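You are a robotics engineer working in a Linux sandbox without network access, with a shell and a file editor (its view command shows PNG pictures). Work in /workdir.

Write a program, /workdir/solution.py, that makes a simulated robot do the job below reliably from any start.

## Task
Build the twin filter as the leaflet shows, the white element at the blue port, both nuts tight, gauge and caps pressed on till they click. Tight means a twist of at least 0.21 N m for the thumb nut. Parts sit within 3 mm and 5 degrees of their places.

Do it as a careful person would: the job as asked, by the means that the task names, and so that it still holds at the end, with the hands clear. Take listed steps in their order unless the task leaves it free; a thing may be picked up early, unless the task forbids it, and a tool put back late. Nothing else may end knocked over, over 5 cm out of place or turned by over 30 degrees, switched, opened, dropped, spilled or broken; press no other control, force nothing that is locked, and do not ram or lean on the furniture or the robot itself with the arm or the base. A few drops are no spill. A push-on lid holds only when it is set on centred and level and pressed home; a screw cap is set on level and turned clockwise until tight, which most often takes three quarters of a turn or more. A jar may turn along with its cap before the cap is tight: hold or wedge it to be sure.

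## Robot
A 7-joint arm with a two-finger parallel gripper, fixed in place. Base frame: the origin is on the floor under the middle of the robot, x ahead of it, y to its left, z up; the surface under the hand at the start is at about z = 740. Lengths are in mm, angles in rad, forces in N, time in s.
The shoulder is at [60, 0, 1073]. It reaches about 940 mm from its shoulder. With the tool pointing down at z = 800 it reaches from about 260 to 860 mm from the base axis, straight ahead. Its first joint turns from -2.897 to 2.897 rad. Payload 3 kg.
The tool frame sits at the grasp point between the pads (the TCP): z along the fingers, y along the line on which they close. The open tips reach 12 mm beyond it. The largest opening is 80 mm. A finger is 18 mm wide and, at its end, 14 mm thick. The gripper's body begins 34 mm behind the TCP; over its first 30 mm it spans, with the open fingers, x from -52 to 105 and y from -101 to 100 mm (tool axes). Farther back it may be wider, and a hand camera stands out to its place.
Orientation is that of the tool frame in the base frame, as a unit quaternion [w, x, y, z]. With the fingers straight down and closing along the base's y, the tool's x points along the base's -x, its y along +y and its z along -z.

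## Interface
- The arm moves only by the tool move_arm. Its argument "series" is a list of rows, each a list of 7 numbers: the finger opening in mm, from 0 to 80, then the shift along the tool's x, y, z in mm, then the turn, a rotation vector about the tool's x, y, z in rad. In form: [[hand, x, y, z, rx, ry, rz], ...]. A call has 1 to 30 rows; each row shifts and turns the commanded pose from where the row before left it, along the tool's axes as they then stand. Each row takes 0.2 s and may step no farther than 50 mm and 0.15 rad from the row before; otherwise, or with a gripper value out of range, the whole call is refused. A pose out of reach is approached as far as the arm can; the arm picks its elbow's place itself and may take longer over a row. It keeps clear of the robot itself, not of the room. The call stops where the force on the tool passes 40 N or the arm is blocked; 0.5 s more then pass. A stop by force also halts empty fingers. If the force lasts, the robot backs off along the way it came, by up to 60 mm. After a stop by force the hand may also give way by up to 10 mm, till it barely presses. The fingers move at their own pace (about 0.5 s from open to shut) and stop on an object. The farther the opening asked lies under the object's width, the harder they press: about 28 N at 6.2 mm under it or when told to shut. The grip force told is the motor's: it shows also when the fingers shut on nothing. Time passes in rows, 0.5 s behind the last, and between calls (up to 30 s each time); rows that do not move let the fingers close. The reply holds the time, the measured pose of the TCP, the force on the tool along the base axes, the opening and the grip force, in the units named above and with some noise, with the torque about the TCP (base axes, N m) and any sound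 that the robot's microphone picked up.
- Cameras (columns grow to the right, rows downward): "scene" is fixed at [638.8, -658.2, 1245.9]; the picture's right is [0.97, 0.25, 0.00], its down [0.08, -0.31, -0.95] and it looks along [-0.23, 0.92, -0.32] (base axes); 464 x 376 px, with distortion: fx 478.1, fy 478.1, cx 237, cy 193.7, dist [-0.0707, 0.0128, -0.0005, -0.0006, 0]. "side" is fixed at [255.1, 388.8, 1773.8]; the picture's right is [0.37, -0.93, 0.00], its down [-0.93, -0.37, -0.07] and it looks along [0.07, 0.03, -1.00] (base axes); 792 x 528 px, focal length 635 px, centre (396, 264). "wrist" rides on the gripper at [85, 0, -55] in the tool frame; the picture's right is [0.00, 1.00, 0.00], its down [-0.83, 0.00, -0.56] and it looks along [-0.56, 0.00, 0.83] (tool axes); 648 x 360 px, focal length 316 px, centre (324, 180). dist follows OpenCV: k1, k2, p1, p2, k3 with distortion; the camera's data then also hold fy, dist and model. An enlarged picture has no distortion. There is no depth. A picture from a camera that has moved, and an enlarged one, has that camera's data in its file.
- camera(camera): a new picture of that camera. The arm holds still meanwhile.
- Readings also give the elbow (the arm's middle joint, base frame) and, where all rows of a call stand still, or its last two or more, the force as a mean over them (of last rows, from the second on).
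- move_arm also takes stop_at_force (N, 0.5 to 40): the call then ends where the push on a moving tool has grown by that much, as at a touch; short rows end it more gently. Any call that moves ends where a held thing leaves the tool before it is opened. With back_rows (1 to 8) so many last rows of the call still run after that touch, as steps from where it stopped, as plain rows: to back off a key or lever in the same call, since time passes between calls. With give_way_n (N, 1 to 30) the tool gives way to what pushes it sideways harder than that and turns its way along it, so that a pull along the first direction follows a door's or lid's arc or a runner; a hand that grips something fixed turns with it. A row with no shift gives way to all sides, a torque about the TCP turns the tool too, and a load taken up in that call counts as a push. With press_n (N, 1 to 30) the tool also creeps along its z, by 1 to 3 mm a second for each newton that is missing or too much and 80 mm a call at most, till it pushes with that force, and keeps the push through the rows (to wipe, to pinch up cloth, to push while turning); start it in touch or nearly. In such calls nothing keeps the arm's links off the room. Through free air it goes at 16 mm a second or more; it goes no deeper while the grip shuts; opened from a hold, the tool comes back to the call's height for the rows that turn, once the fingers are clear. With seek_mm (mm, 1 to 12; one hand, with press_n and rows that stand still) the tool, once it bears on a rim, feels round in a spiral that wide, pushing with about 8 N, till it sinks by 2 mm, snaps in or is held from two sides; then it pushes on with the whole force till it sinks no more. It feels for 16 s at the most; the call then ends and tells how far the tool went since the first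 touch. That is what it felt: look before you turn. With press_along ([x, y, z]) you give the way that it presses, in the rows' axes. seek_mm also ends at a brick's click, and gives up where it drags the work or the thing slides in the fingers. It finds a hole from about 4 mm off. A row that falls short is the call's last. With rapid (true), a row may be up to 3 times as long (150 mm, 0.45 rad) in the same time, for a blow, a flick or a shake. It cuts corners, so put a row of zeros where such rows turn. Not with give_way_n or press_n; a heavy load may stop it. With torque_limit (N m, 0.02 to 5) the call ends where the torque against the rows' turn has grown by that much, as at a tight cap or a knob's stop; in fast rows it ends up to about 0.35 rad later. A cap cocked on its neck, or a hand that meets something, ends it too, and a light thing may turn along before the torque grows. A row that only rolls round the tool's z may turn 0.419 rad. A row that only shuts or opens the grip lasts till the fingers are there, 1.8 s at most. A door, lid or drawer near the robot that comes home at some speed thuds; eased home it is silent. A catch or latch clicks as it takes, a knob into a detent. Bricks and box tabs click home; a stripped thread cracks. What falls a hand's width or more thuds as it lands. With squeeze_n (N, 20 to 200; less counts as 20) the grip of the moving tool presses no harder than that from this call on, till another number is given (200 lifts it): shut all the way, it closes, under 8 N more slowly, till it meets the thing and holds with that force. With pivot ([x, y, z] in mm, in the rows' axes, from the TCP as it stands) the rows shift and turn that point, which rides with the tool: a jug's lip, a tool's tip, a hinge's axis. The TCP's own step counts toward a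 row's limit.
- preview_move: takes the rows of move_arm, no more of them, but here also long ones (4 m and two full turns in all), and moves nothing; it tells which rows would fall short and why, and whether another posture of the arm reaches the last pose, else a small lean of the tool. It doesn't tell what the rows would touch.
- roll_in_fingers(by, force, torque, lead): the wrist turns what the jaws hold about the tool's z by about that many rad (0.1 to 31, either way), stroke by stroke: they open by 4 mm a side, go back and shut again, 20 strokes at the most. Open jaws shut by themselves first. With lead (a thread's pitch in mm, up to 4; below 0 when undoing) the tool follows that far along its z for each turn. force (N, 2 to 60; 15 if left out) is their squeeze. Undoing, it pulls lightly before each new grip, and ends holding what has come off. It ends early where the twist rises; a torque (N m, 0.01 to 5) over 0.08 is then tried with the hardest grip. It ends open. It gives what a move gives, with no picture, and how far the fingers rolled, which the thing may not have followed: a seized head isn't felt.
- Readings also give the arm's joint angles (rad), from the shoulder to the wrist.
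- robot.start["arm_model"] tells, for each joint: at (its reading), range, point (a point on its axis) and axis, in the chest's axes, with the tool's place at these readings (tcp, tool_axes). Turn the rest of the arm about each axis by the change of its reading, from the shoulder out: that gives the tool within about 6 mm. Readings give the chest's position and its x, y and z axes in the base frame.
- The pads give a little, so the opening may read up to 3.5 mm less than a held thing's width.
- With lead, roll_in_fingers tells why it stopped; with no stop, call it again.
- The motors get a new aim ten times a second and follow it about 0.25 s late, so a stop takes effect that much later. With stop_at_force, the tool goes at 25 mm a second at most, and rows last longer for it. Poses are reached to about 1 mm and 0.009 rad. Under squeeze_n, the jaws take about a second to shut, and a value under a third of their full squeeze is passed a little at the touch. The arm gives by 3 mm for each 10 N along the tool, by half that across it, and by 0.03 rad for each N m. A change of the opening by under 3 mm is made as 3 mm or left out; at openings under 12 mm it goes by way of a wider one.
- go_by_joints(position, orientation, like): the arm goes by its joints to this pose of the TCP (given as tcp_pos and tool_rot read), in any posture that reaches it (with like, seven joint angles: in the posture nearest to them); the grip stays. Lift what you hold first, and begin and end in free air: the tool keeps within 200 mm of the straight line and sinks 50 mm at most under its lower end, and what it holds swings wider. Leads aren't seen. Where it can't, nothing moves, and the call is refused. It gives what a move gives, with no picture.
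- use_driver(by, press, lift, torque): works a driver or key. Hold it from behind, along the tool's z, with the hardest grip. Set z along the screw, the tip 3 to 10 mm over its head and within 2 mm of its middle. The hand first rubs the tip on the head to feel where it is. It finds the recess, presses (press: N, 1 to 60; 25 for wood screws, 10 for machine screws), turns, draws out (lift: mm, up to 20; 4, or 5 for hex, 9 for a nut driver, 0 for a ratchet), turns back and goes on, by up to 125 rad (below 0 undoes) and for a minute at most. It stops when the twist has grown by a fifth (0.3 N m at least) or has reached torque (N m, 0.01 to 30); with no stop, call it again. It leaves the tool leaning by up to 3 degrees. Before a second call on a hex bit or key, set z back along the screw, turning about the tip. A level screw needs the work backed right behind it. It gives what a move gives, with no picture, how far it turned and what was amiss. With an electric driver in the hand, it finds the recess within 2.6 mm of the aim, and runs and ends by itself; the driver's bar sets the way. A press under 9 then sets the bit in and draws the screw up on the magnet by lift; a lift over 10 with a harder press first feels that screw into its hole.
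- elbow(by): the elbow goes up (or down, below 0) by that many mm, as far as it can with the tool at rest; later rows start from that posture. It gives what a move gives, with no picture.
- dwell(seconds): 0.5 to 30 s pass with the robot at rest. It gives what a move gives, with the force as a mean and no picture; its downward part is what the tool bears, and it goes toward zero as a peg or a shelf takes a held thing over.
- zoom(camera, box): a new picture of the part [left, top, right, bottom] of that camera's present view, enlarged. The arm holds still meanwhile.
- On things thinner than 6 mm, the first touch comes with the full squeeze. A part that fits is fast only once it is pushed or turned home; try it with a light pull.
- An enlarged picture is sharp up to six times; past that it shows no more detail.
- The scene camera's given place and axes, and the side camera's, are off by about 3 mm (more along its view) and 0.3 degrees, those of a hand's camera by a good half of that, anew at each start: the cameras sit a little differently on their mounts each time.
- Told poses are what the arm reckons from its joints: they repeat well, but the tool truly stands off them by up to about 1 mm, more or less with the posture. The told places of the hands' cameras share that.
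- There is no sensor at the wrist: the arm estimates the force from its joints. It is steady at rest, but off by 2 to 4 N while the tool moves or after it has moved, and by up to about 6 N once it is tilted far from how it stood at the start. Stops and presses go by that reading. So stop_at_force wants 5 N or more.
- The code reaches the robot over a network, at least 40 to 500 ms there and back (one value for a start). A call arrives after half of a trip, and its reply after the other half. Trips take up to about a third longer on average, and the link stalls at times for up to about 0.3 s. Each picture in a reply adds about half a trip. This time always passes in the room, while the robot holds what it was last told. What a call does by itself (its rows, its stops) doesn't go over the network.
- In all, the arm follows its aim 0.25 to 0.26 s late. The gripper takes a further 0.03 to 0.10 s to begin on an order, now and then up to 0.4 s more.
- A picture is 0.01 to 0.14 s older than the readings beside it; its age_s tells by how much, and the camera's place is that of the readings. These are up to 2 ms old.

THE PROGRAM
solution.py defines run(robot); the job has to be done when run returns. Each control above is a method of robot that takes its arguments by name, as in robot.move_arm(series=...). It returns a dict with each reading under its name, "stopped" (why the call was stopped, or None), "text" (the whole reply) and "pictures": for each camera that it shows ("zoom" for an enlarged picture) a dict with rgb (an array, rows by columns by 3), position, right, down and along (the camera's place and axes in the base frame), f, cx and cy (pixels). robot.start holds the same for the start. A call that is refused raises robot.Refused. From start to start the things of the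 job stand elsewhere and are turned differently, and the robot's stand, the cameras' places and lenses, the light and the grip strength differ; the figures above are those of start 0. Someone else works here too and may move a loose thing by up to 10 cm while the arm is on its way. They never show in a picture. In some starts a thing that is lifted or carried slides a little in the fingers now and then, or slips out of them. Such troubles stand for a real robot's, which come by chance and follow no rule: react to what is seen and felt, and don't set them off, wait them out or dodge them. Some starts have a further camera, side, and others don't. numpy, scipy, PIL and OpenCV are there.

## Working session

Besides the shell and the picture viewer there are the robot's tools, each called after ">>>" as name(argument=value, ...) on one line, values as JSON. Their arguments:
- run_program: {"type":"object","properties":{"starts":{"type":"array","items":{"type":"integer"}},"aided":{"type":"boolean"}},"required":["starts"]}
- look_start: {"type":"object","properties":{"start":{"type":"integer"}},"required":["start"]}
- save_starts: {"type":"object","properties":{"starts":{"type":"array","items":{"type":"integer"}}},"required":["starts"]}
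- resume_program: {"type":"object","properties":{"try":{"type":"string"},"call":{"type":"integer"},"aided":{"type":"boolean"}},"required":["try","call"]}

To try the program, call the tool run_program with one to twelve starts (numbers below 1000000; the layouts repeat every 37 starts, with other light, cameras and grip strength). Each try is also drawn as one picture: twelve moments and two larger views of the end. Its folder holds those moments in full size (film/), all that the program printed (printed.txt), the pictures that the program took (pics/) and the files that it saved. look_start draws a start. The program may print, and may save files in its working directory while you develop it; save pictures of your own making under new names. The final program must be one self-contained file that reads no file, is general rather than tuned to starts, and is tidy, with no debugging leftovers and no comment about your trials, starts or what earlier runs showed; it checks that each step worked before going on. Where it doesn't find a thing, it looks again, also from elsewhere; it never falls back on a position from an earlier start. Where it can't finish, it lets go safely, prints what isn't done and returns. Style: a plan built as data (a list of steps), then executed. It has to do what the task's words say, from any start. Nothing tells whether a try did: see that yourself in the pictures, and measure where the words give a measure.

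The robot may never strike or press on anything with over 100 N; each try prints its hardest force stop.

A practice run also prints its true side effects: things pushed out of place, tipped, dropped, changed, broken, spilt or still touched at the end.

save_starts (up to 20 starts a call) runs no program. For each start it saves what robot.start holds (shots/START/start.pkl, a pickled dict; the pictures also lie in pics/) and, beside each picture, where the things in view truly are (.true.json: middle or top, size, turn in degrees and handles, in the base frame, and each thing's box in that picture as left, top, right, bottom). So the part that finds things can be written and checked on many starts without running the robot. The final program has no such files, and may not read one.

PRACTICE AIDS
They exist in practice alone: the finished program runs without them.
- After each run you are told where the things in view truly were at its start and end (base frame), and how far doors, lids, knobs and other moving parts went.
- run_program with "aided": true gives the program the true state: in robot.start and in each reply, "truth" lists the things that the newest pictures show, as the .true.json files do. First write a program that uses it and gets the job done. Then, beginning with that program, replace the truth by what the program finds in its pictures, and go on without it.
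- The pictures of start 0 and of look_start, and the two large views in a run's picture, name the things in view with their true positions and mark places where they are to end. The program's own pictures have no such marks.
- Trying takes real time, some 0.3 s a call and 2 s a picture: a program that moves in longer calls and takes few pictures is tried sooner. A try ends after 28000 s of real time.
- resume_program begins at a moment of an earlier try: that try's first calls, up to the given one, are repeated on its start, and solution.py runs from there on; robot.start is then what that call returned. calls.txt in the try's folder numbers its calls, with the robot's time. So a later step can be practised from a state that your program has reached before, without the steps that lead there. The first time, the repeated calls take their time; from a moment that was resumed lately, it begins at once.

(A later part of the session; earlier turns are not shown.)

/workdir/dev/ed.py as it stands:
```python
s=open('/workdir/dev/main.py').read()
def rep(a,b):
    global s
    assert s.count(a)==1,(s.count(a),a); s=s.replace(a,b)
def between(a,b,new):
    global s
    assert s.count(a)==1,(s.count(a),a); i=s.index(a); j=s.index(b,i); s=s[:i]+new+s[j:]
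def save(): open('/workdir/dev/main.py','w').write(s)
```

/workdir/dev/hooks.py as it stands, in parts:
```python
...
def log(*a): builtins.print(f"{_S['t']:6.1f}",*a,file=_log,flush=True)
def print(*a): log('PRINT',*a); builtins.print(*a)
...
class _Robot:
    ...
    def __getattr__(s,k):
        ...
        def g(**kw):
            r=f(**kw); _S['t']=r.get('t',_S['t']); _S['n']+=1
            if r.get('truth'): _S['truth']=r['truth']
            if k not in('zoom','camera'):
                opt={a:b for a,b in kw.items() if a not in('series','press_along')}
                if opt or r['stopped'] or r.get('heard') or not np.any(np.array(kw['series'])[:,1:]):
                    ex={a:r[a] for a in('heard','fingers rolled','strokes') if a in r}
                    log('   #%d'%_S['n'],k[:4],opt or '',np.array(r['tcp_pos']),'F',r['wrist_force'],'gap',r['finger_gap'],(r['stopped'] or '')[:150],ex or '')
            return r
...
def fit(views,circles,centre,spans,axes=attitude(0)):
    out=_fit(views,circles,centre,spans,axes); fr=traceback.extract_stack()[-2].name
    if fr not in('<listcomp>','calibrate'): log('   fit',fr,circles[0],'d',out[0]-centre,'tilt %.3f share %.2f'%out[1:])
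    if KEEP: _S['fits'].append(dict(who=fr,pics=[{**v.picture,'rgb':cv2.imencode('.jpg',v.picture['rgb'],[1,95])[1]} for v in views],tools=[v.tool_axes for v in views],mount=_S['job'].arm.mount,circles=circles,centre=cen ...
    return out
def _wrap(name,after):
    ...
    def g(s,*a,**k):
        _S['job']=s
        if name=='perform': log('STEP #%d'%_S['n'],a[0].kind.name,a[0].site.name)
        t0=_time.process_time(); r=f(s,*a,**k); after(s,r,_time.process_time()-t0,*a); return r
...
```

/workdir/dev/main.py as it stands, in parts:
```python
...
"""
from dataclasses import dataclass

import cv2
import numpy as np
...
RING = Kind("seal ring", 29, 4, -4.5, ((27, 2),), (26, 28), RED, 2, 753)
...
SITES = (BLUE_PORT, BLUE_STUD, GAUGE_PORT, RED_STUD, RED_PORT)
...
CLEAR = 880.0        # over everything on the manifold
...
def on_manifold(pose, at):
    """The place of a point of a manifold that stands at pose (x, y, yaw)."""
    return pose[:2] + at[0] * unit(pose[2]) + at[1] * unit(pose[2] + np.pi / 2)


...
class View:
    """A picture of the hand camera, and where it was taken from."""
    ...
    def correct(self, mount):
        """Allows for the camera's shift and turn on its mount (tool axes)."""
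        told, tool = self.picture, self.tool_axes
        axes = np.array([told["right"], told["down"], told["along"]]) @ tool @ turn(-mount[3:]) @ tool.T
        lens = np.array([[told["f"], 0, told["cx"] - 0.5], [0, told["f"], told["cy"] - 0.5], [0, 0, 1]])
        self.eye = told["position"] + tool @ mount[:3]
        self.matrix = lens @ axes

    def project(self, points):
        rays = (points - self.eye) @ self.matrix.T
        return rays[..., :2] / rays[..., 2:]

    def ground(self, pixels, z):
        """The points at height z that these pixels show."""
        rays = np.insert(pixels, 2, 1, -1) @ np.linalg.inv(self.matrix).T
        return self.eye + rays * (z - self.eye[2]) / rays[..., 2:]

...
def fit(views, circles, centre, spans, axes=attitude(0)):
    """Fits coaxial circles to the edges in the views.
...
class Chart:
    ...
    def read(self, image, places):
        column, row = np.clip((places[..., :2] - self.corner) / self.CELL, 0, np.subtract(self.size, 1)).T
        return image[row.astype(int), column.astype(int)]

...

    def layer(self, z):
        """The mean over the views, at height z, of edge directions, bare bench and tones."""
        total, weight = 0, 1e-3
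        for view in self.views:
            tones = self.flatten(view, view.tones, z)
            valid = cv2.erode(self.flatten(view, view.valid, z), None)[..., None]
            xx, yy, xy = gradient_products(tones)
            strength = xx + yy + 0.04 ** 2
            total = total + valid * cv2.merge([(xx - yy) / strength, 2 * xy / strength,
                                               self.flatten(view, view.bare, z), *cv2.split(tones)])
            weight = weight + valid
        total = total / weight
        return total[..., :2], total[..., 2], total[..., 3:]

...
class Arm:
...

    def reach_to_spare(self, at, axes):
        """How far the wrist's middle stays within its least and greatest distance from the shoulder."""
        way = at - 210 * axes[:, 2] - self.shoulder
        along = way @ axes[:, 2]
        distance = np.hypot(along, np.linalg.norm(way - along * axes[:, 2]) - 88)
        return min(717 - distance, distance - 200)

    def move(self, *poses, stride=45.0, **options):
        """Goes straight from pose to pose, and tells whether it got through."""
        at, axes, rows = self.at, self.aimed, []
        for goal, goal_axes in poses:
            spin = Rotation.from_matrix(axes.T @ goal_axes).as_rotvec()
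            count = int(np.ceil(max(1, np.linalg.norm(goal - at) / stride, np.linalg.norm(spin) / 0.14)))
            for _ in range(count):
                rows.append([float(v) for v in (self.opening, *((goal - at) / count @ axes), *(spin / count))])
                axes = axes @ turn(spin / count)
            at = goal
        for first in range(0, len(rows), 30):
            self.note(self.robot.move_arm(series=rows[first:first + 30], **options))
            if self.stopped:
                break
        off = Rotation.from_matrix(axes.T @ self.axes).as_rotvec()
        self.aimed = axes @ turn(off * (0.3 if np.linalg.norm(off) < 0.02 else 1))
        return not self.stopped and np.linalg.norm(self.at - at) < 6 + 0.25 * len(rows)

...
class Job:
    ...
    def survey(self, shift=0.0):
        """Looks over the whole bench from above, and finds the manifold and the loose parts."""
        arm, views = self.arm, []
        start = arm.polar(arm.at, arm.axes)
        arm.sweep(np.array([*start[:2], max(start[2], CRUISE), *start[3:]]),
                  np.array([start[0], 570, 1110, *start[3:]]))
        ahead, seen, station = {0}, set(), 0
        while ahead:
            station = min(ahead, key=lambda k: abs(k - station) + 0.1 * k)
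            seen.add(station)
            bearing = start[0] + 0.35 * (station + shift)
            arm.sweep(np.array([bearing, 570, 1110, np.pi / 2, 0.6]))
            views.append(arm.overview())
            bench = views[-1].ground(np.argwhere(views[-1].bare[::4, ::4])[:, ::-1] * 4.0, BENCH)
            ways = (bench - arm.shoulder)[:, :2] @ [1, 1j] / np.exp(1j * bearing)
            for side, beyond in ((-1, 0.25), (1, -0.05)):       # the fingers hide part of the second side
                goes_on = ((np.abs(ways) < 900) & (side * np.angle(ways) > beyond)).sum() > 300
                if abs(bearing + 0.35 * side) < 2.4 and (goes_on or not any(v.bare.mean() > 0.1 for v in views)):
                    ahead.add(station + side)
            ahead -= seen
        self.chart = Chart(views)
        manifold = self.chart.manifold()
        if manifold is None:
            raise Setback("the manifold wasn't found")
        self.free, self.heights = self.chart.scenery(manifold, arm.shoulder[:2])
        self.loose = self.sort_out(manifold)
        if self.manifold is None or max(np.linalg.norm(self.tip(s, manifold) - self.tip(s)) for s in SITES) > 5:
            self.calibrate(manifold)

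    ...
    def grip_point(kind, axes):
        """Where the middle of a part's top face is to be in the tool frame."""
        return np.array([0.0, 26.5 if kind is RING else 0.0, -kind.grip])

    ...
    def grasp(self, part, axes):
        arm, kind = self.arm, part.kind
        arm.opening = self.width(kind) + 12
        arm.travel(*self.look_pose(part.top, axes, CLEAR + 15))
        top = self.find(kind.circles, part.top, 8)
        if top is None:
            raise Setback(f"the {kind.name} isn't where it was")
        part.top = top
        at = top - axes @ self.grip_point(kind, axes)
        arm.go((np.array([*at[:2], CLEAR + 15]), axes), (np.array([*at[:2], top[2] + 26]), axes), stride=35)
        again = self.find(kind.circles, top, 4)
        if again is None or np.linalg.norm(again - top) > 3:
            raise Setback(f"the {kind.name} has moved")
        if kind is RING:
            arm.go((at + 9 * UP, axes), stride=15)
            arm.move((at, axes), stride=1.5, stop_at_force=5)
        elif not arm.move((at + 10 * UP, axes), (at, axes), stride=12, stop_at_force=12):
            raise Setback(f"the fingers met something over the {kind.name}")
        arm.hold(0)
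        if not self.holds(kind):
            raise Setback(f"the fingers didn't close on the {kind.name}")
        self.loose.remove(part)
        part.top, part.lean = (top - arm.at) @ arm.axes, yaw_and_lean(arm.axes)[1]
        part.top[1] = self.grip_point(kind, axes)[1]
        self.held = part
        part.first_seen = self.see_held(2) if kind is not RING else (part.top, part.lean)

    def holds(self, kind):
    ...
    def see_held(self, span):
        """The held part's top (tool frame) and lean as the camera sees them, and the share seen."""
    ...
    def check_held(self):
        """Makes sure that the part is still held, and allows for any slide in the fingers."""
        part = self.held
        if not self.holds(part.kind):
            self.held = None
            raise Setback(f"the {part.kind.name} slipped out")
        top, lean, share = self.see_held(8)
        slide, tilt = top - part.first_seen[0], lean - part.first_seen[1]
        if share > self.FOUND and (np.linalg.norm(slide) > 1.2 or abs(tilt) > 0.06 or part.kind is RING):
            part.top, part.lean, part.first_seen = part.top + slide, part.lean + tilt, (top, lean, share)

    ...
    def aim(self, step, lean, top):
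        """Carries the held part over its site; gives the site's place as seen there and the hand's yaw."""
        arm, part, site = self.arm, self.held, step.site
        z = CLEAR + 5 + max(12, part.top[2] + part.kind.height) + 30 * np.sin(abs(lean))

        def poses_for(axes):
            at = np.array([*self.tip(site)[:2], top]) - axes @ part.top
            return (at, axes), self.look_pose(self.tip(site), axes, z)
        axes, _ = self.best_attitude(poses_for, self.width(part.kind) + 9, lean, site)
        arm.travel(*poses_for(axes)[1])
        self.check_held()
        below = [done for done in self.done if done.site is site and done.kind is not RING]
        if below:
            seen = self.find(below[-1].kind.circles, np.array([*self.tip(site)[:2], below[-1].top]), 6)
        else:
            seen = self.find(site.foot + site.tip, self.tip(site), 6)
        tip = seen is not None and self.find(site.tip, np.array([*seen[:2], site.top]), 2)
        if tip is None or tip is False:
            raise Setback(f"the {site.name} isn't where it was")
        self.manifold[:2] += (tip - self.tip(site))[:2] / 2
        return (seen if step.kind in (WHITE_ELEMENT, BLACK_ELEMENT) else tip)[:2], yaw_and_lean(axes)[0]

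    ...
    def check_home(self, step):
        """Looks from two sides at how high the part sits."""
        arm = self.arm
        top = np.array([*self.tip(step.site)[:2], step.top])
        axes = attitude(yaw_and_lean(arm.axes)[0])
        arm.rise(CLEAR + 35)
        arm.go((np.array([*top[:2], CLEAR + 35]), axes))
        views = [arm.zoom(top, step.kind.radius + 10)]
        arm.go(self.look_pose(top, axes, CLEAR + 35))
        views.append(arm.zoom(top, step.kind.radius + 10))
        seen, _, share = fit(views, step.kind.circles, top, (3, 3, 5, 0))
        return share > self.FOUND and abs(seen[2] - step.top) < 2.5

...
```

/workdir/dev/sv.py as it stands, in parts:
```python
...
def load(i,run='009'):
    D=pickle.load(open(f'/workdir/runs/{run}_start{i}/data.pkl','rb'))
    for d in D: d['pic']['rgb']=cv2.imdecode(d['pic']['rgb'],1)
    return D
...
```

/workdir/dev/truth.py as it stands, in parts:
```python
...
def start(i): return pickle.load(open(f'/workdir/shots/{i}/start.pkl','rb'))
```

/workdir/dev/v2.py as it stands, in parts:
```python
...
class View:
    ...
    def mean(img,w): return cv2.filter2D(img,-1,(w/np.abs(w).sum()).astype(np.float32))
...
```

```bash
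cd /workdir && grep -h "check_home\|held\|grasped" runs/012_start{0,8,2}/log.txt | cut -c1-150; cat > solution.py <<'E'
def run(robot):
    print(robot.start['text'])
    r=robot.preview_move(series=[[0,-17,0,25,0,0,0]]); print(r['text'])
E
cd dev && cat > q3.py <<'E'
from main import *
import pickle,sys
np.set_printoptions(precision=2,suppress=True,linewidth=200)
M={0:[310.38,422.79,5.5],2:[413.59,462.3,5.52],5:[524.03,136.07,4.7],8:[386.19,-252.76,4.01]}
for i in M:
    F=[f for f in pickle.load(open(f'../runs/012_start{i}/fits.pkl','rb')) if f['who'] in('calibrate','<listcomp>')]; F=F[len(F)//2:]
    obs=[]
    for f in F:
        v=View({**f['pics'][0],'rgb':cv2.imdecode(f['pics'][0]['rgb'],1)},f['tools'][0],np.zeros(6)); obs.append((v,f))
    site=lambda f:min(SITES,key=lambda s:np.linalg.norm(on_manifold(np.array(M[i]),s.at)-f['centre'][:2]))
    pix=[v.project(fit([v],f['circles'],f['centre'],(5,5,0,0))[0]) for v,f in obs]
    for mode in ('base','+dz stud','+scale'):
        def res(g):
            e=[]
            for (v,f),u in zip(obs,pix):
                v.correct(g[3:9]); z=f['centre'][2]+(g[9] if mode=='+dz stud' and f['centre'][2]>800 else 0); P=v.ground(u,z)
                if mode=='+scale':
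                    c=v.tool_axes@[-.562,0,.827]; d=P-v.eye; d=(d@c)*c+(d-(d@c)*c)*(1+g[9]/100); P=v.eye+d*(z-v.eye[2])/d[2]
                e.append(P[:2]-on_manifold(g[:3],site(f).at))
            return np.concatenate(e+[g[3:9]*np.repeat([.05,30],3),g[9:]*.01])
        r=least_squares(res,[*M[i],0,0,0,0,0,0,0],loss='soft_l1',f_scale=.3,x_scale=[1,1,.01,1,1,1,.005,.005,.005,1])
        print(i,len(obs),mode,r.x*[1,1,1,1,1,1,1e3,1e3,1e3,1],'rms %.2f max %.2f'%(np.sqrt((r.fun[:-7]**2).mean()),np.abs(r.fun[:-7]).max()))
E
python3 q3.py
```

```text
  85.0   grasped [ 0.02 26.5   4.4 ] seen [ 0.02 26.5   4.4 ] truth d [-0.5   0.21] z [753.0, 757.0] tilt 0
  89.7    fit see_held (27, 2) d [ 0.07  0.91 -1.37] tilt 0.000 share 0.80
  89.7   held [-1.38 27.    5.1 ] 0.00 top z 909.1 truth d [-1.41 -1.41] z [891.0, 927.0] tilt 34
 102.4    fit check_home (27, 2) d [-0.5 -0.7  2.6] tilt 0.000 share 0.80
 111.7   grasped [ 0.02 26.5   4.67] seen [ 0.02 26.5   4.67] truth d [-0.45  0.37] z [753.0, 757.0] tilt 0
 117.0    fit see_held (27, 2) d [ 0.48  0.32 -1.7 ] tilt 0.000 share 0.80
 117.0   held [-1.38 26.7   5.77] -0.00 top z 908.6 truth d [-2.   -0.52] z [890.0, 926.0] tilt 34
 129.8    fit check_home (27, 2) d [-1.1 -0.3  2.5] tilt 0.000 share 0.81
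  81.2   grasped [-0.14 26.5   8.39] seen [-0.14 26.5   8.39] truth d [-0.09 -0.06] z [753.0, 759.0] tilt 2
  87.3    fit see_held (27, 2) d [-0.13 -0.52  0.11] tilt 0.000 share 0.80
  87.3   held [-0.24 26.    8.19] 0.00 top z 906.8 truth d [-0.79  0.84] z [884.0, 928.0] tilt 35
  99.3    fit check_home (27, 2) d [-0.7  0.5  2.8] tilt 0.000 share 0.77
 108.0   grasped [ 0.27 26.5   4.91] seen [ 0.27 26.5   4.91] truth d [-0.13 -0.44] z [753.0, 758.0] tilt 0
 112.5    fit see_held (27, 2) d [ 0.23  0.36 -0.83] tilt -0.007 share 0.78
 112.5   held [-0.32 26.9   5.51] 0.01 top z 909.7 truth d [-0.8  -0.15] z [891.0, 927.0] tilt 34
 124.7    fit check_home (27, 2) d [-0.3  0.5  1.7] tilt 0.000 share 0.79
  83.3   grasped [ 0.03 26.5   5.13] seen [ 0.03 26.5   5.13] truth d [0.41 0.19] z [753.0, 757.0] tilt 0
  87.9    fit see_held (27, 2) d [-0.42 -0.63 -2.34] tilt 0.000 share 0.81
  87.9   held [-1.76 27.    6.73] -0.00 top z 908.8 truth d [1.82 0.54] z [890.0, 926.0] tilt 34
 100.9    fit check_home (27, 2) d [0.8 0.3 1.8] tilt 0.000 share 0.77
 111.0   grasped [ 0.3  26.5   3.49] seen [ 0.3  26.5   3.49] truth d [ 0.27 -0.47] z [753.0, 757.0] tilt 0
 115.7    fit see_held (27, 2) d [ 0.02 -0.8  -1.39] tilt 0.000 share 0.79
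 115.7   held [-1.   27.    4.29] 0.01 top z 909.6 truth d [0.4  1.43] z [891.0, 927.0] tilt 34
 129.4    fit check_home (27, 2) d [0.5 0.7 1.7] tilt 0.000 share 0.76
0 18 base [310.4  422.79   5.5    1.13  -1.03  -4.55  -0.11  -2.61   0.05   0.  ] rms 0.18 max 0.41
0 18 +dz stud [310.39 422.78   5.5    0.77  -1.06  -5.02  -0.23  -0.66   0.06   0.47] rms 0.16 max 0.30
0 18 +scale [310.39 422.79   5.5    0.79  -1.05  -3.97  -0.17  -2.75  -0.01   0.32] rms 0.17 max 0.37
2 18 base [413.62 462.3    5.52   0.22   0.85   2.28   2.47  -2.18   1.24   0.  ] rms 0.40 max 2.18
2 18 +dz stud [413.61 462.29   5.52   0.08   0.83   2.1    2.37  -1.47   1.21   0.17] rms 0.40 max 2.17
2 18 +scale [413.61 462.28   5.52  -0.61   0.82   3.64   2.38  -2.51   1.28   0.78] rms 0.37 max 2.01
5 18 base [523.99 136.03   4.7    0.1    1.12  -1.76   1.8    0.15   0.39   0.  ] rms 0.16 max 0.55
5 18 +dz stud [523.98 136.04   4.7   -0.29   1.1   -2.2    1.71   2.13   0.34   0.49] rms 0.14 max 0.35
5 18 +scale [524.   136.03   4.7    0.43   1.12  -2.28   1.83   0.19   0.35  -0.29] rms 0.16 max 0.57
8 18 base [ 386.2  -252.7     4.01   -1.85    0.31   -0.12    2.86    0.11    1.12    0.  ] rms 0.92 max 4.99
8 18 +dz stud [ 386.19 -252.69    4.01   -2.21    0.29   -0.6     2.83    2.1     1.01    0.47] rms 0.91 max 4.95
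8 18 +scale [ 386.2  -252.7     4.     -2.06    0.33    0.27    2.87   -0.09    1.34    0.22] rms 0.92 max 5.03
```

>>> resume_program(try="012_start5", call=72)

```text
start 5: the program ran to its end; ended at 121 s after 1 calls; force stops 0; side effects: tf seal1 is still touched; picture: runs/013_start5/film.png
truly, at the start (base frame, mm): filter manifold middle [524.0, 137.0, 802.0], turned -91.0 degrees; seal ring middle [664.0, 131.0, 755.0], turned -107.0 degrees; support core middle [406.0, 221.0, 767.0], turned 2.0 degrees; white filter element middle [595.0, -117.0, 767.0], turned 120.0 degrees; polished tube middle [713.0, 330.0, 775.0], turned 18.0 degrees; tube lid middle [496.0, 477.0, 748.0], turned -12.0 degrees; seal ring middle [640.0, 56.0, 755.0], turned -107.0 degrees; support core middle [467.0, -79.0, 767.0], turned 36.0 degrees; black filter element middle [481.0, 341.0, 767.0], turned -32.0 degrees; polished tube middle [698.0, -325.0, 775.0], turned 119.0 degrees; tube lid middle [409.0, -203.0, 748.0], turned 41.0 degrees; thumb nut middle [630.0, 308.0, 749.0], turned -116.0 degrees; blue port cap middle [648.0, 227.0, 751.0], turned -1.0 degrees; thumb nut middle [755.0, -124.0, 749.0], turned 49.0 degrees; red port cap middle [636.0, -30.0, 751.0], turned 132.0 degrees; pressure gauge middle [512.0, -253.0, 756.0], turned 105.0 degrees
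truly, at the end (base frame, mm): filter manifold middle [524.0, 137.0, 802.0], turned -91.0 degrees; seal ring middle [537.0, 191.0, 768.0], turned -126.0 degrees; support core middle [406.0, 221.0, 767.0], turned 2.0 degrees; white filter element middle [595.0, -117.0, 767.0], turned 120.0 degrees; polished tube middle [713.0, 330.0, 775.0], turned 18.0 degrees; tube lid middle [496.0, 477.0, 748.0], turned -12.0 degrees; seal ring middle [531.0, 82.0, 813.0], turned -85.0 degrees; support core middle [467.0, -79.0, 767.0], turned 36.0 degrees; black filter element middle [481.0, 341.0, 767.0], turned -32.0 degrees; polished tube middle [698.0, -325.0, 775.0], turned 119.0 degrees; tube lid middle [409.0, -203.0, 748.0], turned 41.0 degrees; thumb nut middle [630.0, 308.0, 749.0], turned -116.0 degrees; blue port cap middle [648.0, 227.0, 751.0], turned -1.0 degrees; thumb nut middle [755.0, -124.0, 749.0], turned 49.0 degrees; red port cap middle [636.0, -30.0, 751.0], turned 132.0 degrees; pressure gauge middle [512.0, -253.0, 756.0], turned 105.0 degrees
t: 120.6
tcp_pos: [525.9, 108.2, 817.7]
tool_rot: [-0.008, 0.956, 0.034, 0.29]
wrist_force: [-1.2, 0.3, 1.6]
ft_torque: [-0.06, 0.06, 0.41]
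finger_gap: 4.5
grasp_force: 28.8
joint angles: [-2.564, -0.45, 2.859, 2.705, 0.072, -0.565, -2.929]
elbow: [247.0, 95.1, 1323.0]
out of reach, approached as far as the arm can: row 11 (row 11: joint 3, 6 at its end (1 is at the shoulder); short by 9.0 mm and 0.017 rad)
joints allow a turn about the tool's z of: [4.887, -0.873]
chest position: [0.1, -0.2, 1073.0]
chest axes: [[1.0, 0.0, 0.0], [0.0, 1.0, 0.0], [0.0, 0.0, 1.0]]
would fall short: row 1 (row 1: joint 3, 6 at its end (1 is at the shoulder); short by 22.0 mm and 0.017 rad; another posture of the arm reaches the last pose)
```

```bash
cd /workdir/dev && python3 - <<'E'
import ed; from ed import rep,between,save
between('''    def reach_to_spare(self, at, axes):''',"    def move(self",'''    def reach_to_spare(self, at, axes):
        """How far a pose lies within what the elbow and the wrist allow, in mm."""
        way = at - 210 * axes[:, 2] - self.shoulder
        outward = way - (way @ axes[:, 2]) * axes[:, 2]
        wrist = way - 88 * outward / np.linalg.norm(outward)
        distance, level = np.linalg.norm(wrist), np.linalg.norm(wrist[:2])
        at_wrist = np.arccos(np.clip((393 ** 2 + distance ** 2 - 327 ** 2) / (2 * 393 * distance), -1, 1))
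        forearm = np.arctan2(level, -wrist[2]) - at_wrist - 0.21       # from straight down
        bend = forearm - np.arctan2(axes[:2, 2] @ wrist[:2] / level, -axes[2, 2])
        return min(717 - distance, distance - 200, 60 * (bend + 0.45))

''')
rep("from dataclasses import dataclass\n","from dataclasses import dataclass\nfrom functools import lru_cache\n")
rep("    def layer(self, z):","    @lru_cache(maxsize=1)\n    def layer(self, z):")
rep("        part.first_seen = self.see_held(2) if kind is not RING else (part.top, part.lean)\n","        part.first_seen = self.see_held(3)\n")
rep(" or abs(tilt) > 0.06 or part.kind is RING)"," or abs(tilt) > 0.06)")
rep("26.5 if kind is RING","26.8 if kind is RING")
rep("(3, 3, 5, 0))\n        return share > self.FOUND and abs(seen[2] - step.top) < 2.5","(3, 3, 6, 0))\n        return share > self.FOUND and abs(seen[2] - step.top) < (4.5 if step.kind is RING else 2.5)")
rep("z = CLEAR + 5 + max(12, part.top[2] + part.kind.height) + 30 * np.sin(abs(lean))","z = CLEAR + max(12, part.top[2] + part.kind.height) + 30 * np.sin(abs(lean))")
save()
h=open('hooks.py').read()
h=h.replace("""r['finger_gap'],(r['stopped'] or '')[:150],ex or '')""","""r['finger_gap'],(r['stopped'] or '')[:50],ex or '')
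                _S['q']=r['joint angles']
                for a in r:
                    if a.startswith('out of reach'): log('   SHORT #%d'%_S['n'],r[a],r['joint angles'])""")
h=h.replace("log('STEP #%d'%_S['n'],a[0].kind.name,a[0].site.name)","log('STEP #%d'%_S['n'],a[0].kind.name,a[0].site.name,_S.get('q'))")
h=h.replace("    if fr not in('<listcomp>','calibrate'): log(","    if fr not in('<listcomp>','calibrate'): log(").replace("'d',out[0]-centre,'tilt","'d',(out[0]-centre)@axes if fr=='see_held' else out[0]-centre,'tilt")
open('hooks.py','w').write(h)
E
cat main.py hooks.py > ../solution.py
```

```text
(no output)
```

>>> run_program(starts=[5,14,11,3], aided=true)

```text
start 5: the program ran to its end; ended at 194 s after 124 calls; force stops 0; side effects: tf core1 is still touched; picture: runs/014_start5/film.png
truly, at the start (base frame, mm): filter manifold middle [524.0, 137.0, 802.0], turned -91.0 degrees; seal ring middle [664.0, 131.0, 755.0], turned -107.0 degrees; support core middle [406.0, 221.0, 767.0], turned 2.0 degrees; white filter element middle [595.0, -117.0, 767.0], turned 120.0 degrees; polished tube middle [713.0, 330.0, 775.0], turned 18.0 degrees; tube lid middle [496.0, 477.0, 748.0], turned -12.0 degrees; seal ring middle [640.0, 56.0, 755.0], turned -107.0 degrees; support core middle [467.0, -79.0, 767.0], turned 36.0 degrees; black filter element middle [481.0, 341.0, 767.0], turned -32.0 degrees; polished tube middle [698.0, -325.0, 775.0], turned 119.0 degrees; tube lid middle [409.0, -203.0, 748.0], turned 41.0 degrees; thumb nut middle [630.0, 308.0, 749.0], turned -116.0 degrees; blue port cap middle [648.0, 227.0, 751.0], turned -1.0 degrees; thumb nut middle [755.0, -124.0, 749.0], turned 49.0 degrees; red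 port cap middle [636.0, -30.0, 751.0], turned 132.0 degrees; pressure gauge middle [512.0, -253.0, 756.0], turned 105.0 degrees
truly, at the end (base frame, mm): filter manifold middle [524.0, 137.0, 802.0], turned -91.0 degrees; seal ring middle [538.0, 191.0, 768.0], turned -121.0 degrees; support core middle [406.0, 221.0, 767.0], turned 2.0 degrees; white filter element middle [595.0, -117.0, 767.0], turned 120.0 degrees; polished tube middle [713.0, 330.0, 775.0], turned 18.0 degrees; tube lid middle [496.0, 477.0, 748.0], turned -12.0 degrees; seal ring middle [536.0, 81.0, 768.0], turned 163.0 degrees; support core middle [527.0, 238.0, 928.0], turned 56.0 degrees; black filter element middle [481.0, 341.0, 767.0], turned -32.0 degrees; polished tube middle [698.0, -325.0, 775.0], turned 119.0 degrees; tube lid middle [409.0, -203.0, 748.0], turned 41.0 degrees; thumb nut middle [630.0, 308.0, 749.0], turned -116.0 degrees; blue port cap middle [648.0, 227.0, 751.0], turned -1.0 degrees; thumb nut middle [755.0, -124.0, 749.0], turned 49.0 degrees; red port cap middle [636.0, -30.0, 751.0], turned 132.0 degrees; pressure gauge middle [512.0, -253.0, 756.0], turned 105.0 degrees
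support core: the support core isn't where it was
support core: the stud at the blue port isn't where it was
support core: the stud at the blue port isn't where it was
support core: the stud at the blue port isn't where it was
support core: the stud at the blue port isn't where it was

start 14: the program ran to its end; ended at 180 s after 110 calls; force stops 0; side effects: tf core1 is still touched; picture: runs/014_start14/film.png
truly, at the start (base frame, mm): filter manifold middle [425.0, 414.0, 802.0], turned 137.0 degrees; seal ring middle [496.0, 525.0, 755.0], turned -26.0 degrees; support core middle [265.0, 446.0, 767.0], turned 26.0 degrees; white filter element middle [577.0, 213.0, 767.0], turned -100.0 degrees; polished tube middle [120.0, 696.0, 775.0], turned -95.0 degrees; tube lid middle [435.0, 625.0, 748.0], turned -169.0 degrees; seal ring middle [566.0, 491.0, 755.0], turned -26.0 degrees; support core middle [700.0, 299.0, 767.0], turned -126.0 degrees; black filter element middle [250.0, 507.0, 767.0], turned -37.0 degrees; polished tube middle [817.0, 242.0, 775.0], turned -41.0 degrees; tube lid middle [662.0, 118.0, 748.0], turned -118.0 degrees; thumb nut middle [345.0, 681.0, 749.0], turned -91.0 degrees; blue port cap middle [564.0, 621.0, 751.0], turned 119.0 degrees; thumb nut middle [651.0, 534.0, 749.0], turned 70.0 degrees; red port cap middle [652.0, 379.0, 751.0], turned 173.0 degrees; pressure gauge middle [860.0, 386.0, 756.0], turned 52.0 degrees
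truly, at the end (base frame, mm): filter manifold middle [425.0, 414.0, 802.0], turned 137.0 degrees; seal ring middle [377.0, 442.0, 768.0], turned -18.0 degrees; support core middle [265.0, 446.0, 767.0], turned 26.0 degrees; white filter element middle [577.0, 213.0, 767.0], turned -100.0 degrees; polished tube middle [120.0, 696.0, 775.0], turned -95.0 degrees; tube lid middle [435.0, 625.0, 748.0], turned -169.0 degrees; seal ring middle [457.0, 367.0, 768.0], turned -19.0 degrees; support core middle [479.0, 409.0, 930.0], turned -105.0 degrees; black filter element middle [250.0, 507.0, 767.0], turned -37.0 degrees; polished tube middle [817.0, 242.0, 775.0], turned -41.0 degrees; tube lid middle [662.0, 118.0, 748.0], turned -118.0 degrees; thumb nut middle [345.0, 681.0, 749.0], turned -91.0 degrees; blue port cap middle [564.0, 621.0, 751.0], turned 119.0 degrees; thumb nut middle [651.0, 534.0, 749.0], turned 70.0 degrees; red port cap middle [652.0, 379.0, 751.0], turned 173.0 degrees; pressure gauge middle [860.0, 386.0, 756.0], turned 52.0 degrees
support core: the stud at the blue port isn't where it was
support core: the stud at the blue port isn't where it was
support core: the stud at the blue port isn't where it was
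support core: the stud at the blue port isn't where it was
support core: the stud at the blue port isn't where it was

start 11: the program ran to its end; ended at 149 s after 110 calls; force stops 0; side effects: tf core0 is still touched; picture: runs/014_start11/film.png
truly, at the start (base frame, mm): filter manifold middle [466.0, -41.0, 802.0], turned -90.0 degrees; seal ring middle [650.0, -35.0, 755.0], turned -84.0 degrees; support core middle [419.0, 150.0, 767.0], turned 27.0 degrees; white filter element middle [365.0, -173.0, 767.0], turned 133.0 degrees; polished tube middle [378.0, 276.0, 775.0], turned 8.0 degrees; tube lid middle [675.0, 174.0, 748.0], turned 143.0 degrees; seal ring middle [658.0, -113.0, 755.0], turned -84.0 degrees; support core middle [546.0, 1.0, 767.0], turned -119.0 degrees; black filter element middle [481.0, 161.0, 767.0], turned 164.0 degrees; polished tube middle [678.0, -309.0, 775.0], turned -179.0 degrees; tube lid middle [304.0, 34.0, 748.0], turned -104.0 degrees; thumb nut middle [484.0, 267.0, 749.0], turned -100.0 degrees; blue port cap middle [575.0, 51.0, 751.0], turned -159.0 degrees; thumb nut middle [588.0, -278.0, 749.0], turned 157.0 degrees; red port cap middle [582.0, -117.0, 751.0], turned -102.0 degrees; pressure gauge middle [481.0, -353.0, 756.0], turned -78.0 degrees
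truly, at the end (base frame, mm): filter manifold middle [466.0, -41.0, 802.0], turned -90.0 degrees; seal ring middle [477.0, 13.0, 768.0], turned 29.0 degrees; support core middle [503.0, 30.0, 931.0], turned 11.0 degrees; white filter element middle [365.0, -173.0, 767.0], turned 133.0 degrees; polished tube middle [378.0, 276.0, 775.0], turned 8.0 degrees; tube lid middle [675.0, 174.0, 748.0], turned 143.0 degrees; seal ring middle [478.0, -97.0, 768.0], turned -61.0 degrees; support core middle [546.0, 1.0, 767.0], turned -119.0 degrees; black filter element middle [481.0, 161.0, 767.0], turned 164.0 degrees; polished tube middle [678.0, -309.0, 775.0], turned -179.0 degrees; tube lid middle [304.0, 34.0, 748.0], turned -104.0 degrees; thumb nut middle [484.0, 267.0, 749.0], turned -100.0 degrees; blue port cap middle [575.0, 51.0, 751.0], turned -159.0 degrees; thumb nut middle [588.0, -278.0, 749.0], turned 157.0 degrees; red port cap middle [582.0, -117.0, 751.0], turned -102.0 degrees; pressure gauge middle [481.0, -353.0, 756.0], turned -78.0 degrees
support core: the stud at the blue port isn't where it was
support core: the stud at the blue port isn't where it was
support core: the stud at the blue port isn't where it was
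support core: the stud at the blue port isn't where it was
support core: the stud at the blue port isn't where it was

start 3: the program ran to its end; ended at 154 s after 110 calls; force stops 0; side effects: tf core1 is still touched; picture: runs/014_start3/film.png
truly, at the start (base frame, mm): filter manifold middle [274.0, 387.0, 802.0], turned -45.0 degrees; seal ring middle [303.0, 579.0, 755.0], turned -22.0 degrees; support core middle [53.0, 523.0, 767.0], turned 140.0 degrees; white filter element middle [433.0, 119.0, 767.0], turned -119.0 degrees; polished tube middle [196.0, 691.0, 775.0], turned 133.0 degrees; tube lid middle [82.0, 691.0, 748.0], turned 130.0 degrees; seal ring middle [376.0, 550.0, 755.0], turned -22.0 degrees; support core middle [383.0, 407.0, 767.0], turned -22.0 degrees; black filter element middle [91.0, 425.0, 767.0], turned -25.0 degrees; polished tube middle [265.0, 222.0, 775.0], turned 28.0 degrees; tube lid middle [486.0, 351.0, 748.0], turned 133.0 degrees; thumb nut middle [266.0, 718.0, 749.0], turned 19.0 degrees; blue port cap middle [300.0, 472.0, 751.0], turned -63.0 degrees; thumb nut middle [534.0, 259.0, 749.0], turned 115.0 degrees; red port cap middle [409.0, 442.0, 751.0], turned -159.0 degrees; pressure gauge middle [594.0, 204.0, 756.0], turned 59.0 degrees
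truly, at the end (base frame, mm): filter manifold middle [274.0, 387.0, 802.0], turned -45.0 degrees; seal ring middle [322.0, 357.0, 768.0], turned -82.0 degrees; support core middle [53.0, 523.0, 767.0], turned 140.0 degrees; white filter element middle [433.0, 119.0, 767.0], turned -119.0 degrees; polished tube middle [196.0, 691.0, 775.0], turned 133.0 degrees; tube lid middle [82.0, 691.0, 748.0], turned 130.0 degrees; seal ring middle [244.0, 434.0, 768.0], turned -12.0 degrees; support core middle [288.0, 454.0, 927.0], turned 11.0 degrees; black filter element middle [91.0, 425.0, 767.0], turned -25.0 degrees; polished tube middle [265.0, 222.0, 775.0], turned 28.0 degrees; tube lid middle [486.0, 351.0, 748.0], turned 133.0 degrees; thumb nut middle [266.0, 718.0, 749.0], turned 19.0 degrees; blue port cap middle [300.0, 472.0, 751.0], turned -63.0 degrees; thumb nut middle [534.0, 259.0, 749.0], turned 115.0 degrees; red port cap middle [409.0, 442.0, 751.0], turned -159.0 degrees; pressure gauge middle [594.0, 204.0, 756.0], turned 59.0 degrees
support core: the stud at the blue port isn't where it was
support core: the stud at the blue port isn't where it was
support core: the stud at the blue port isn't where it was
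support core: the stud at the blue port isn't where it was
support core: the stud at the blue port isn't where it was
```

```bash
cd /workdir && for i in 5 14 11 3; do echo == $i; grep -h "HOME\|PRINT\|cal \|Error\|SHORT\|seek" runs/014_start$i/log.txt | cut -c1-170; done
```

```text
== 5
  59.5 cal [522.95 135.25   4.71] -> [524.05 136.11   4.7 ] [ 0.18  1.03 -1.71  1.68 -0.03 -0.39] truth d [-0.05  0.89] z [740.0, 863.0] tilt 0
  96.5   HOME seal ring truth d [1.22 0.05] z [766.0, 770.0] tilt 0
 124.3   HOME seal ring truth d [ 0.68 -0.06] z [766.0, 770.0] tilt 0
 128.4 PRINT support core: the support core isn't where it was
 181.6 PRINT support core: the stud at the blue port isn't where it was
 184.9 PRINT support core: the stud at the blue port isn't where it was
 188.4 PRINT support core: the stud at the blue port isn't where it was
 192.3 PRINT support core: the stud at the blue port isn't where it was
== 14
  71.4 cal [426.45 415.45   2.37] -> [425.2  414.92   2.38] [-0.15  1.04  0.63 -0.74 -1.16 -0.5 ] truth d [-0.2  -0.92] z [740.0, 863.0] tilt 0
 109.0   HOME seal ring truth d [ 0.04 -1.44] z [766.0, 770.0] tilt 0
 141.1   HOME seal ring truth d [ 0.13 -1.96] z [766.0, 770.0] tilt 0
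 158.9 PRINT support core: the stud at the blue port isn't where it was
 163.4 PRINT support core: the stud at the blue port isn't where it was
 168.6 PRINT support core: the stud at the blue port isn't where it was
 172.5 PRINT support core: the stud at the blue port isn't where it was
 177.1 PRINT support core: the stud at the blue port isn't where it was
== 11
  64.7 cal [465.95 -42.45   4.71] -> [465.24 -41.43   4.72] [-0.17  0.85 -0.32 -1.46 -1.47  0.47] truth d [0.76 0.43] z [740.0, 863.0] tilt 0
  95.3   HOME seal ring truth d [ 0.15 -0.87] z [766.0, 770.0] tilt 0
 120.5   HOME seal ring truth d [ 0.17 -0.87] z [766.0, 770.0] tilt 0
 134.4 PRINT support core: the stud at the blue port isn't where it was
 137.8 PRINT support core: the stud at the blue port isn't where it was
 141.2 PRINT support core: the stud at the blue port isn't where it was
 144.3 PRINT support core: the stud at the blue port isn't where it was
 147.4 PRINT support core: the stud at the blue port isn't where it was
== 3
  64.9 cal [270.55 386.25   5.52] -> [273.3  387.37   5.5 ] [-1.04 -1.56  2.09 -0.48  0.3   1.61] truth d [ 0.7  -0.37] z [740.0, 863.0] tilt 0
  96.1   HOME seal ring truth d [ 1.15 -0.82] z [766.0, 770.0] tilt 0
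 123.2   HOME seal ring truth d [ 1.29 -0.11] z [766.0, 770.0] tilt 0
 137.0 PRINT support core: the stud at the blue port isn't where it was
 140.8 PRINT support core: the stud at the blue port isn't where it was
 144.4 PRINT support core: the stud at the blue port isn't where it was
 148.1 PRINT support core: the stud at the blue port isn't where it was
 151.7 PRINT support core: the stud at the blue port isn't where it was
```

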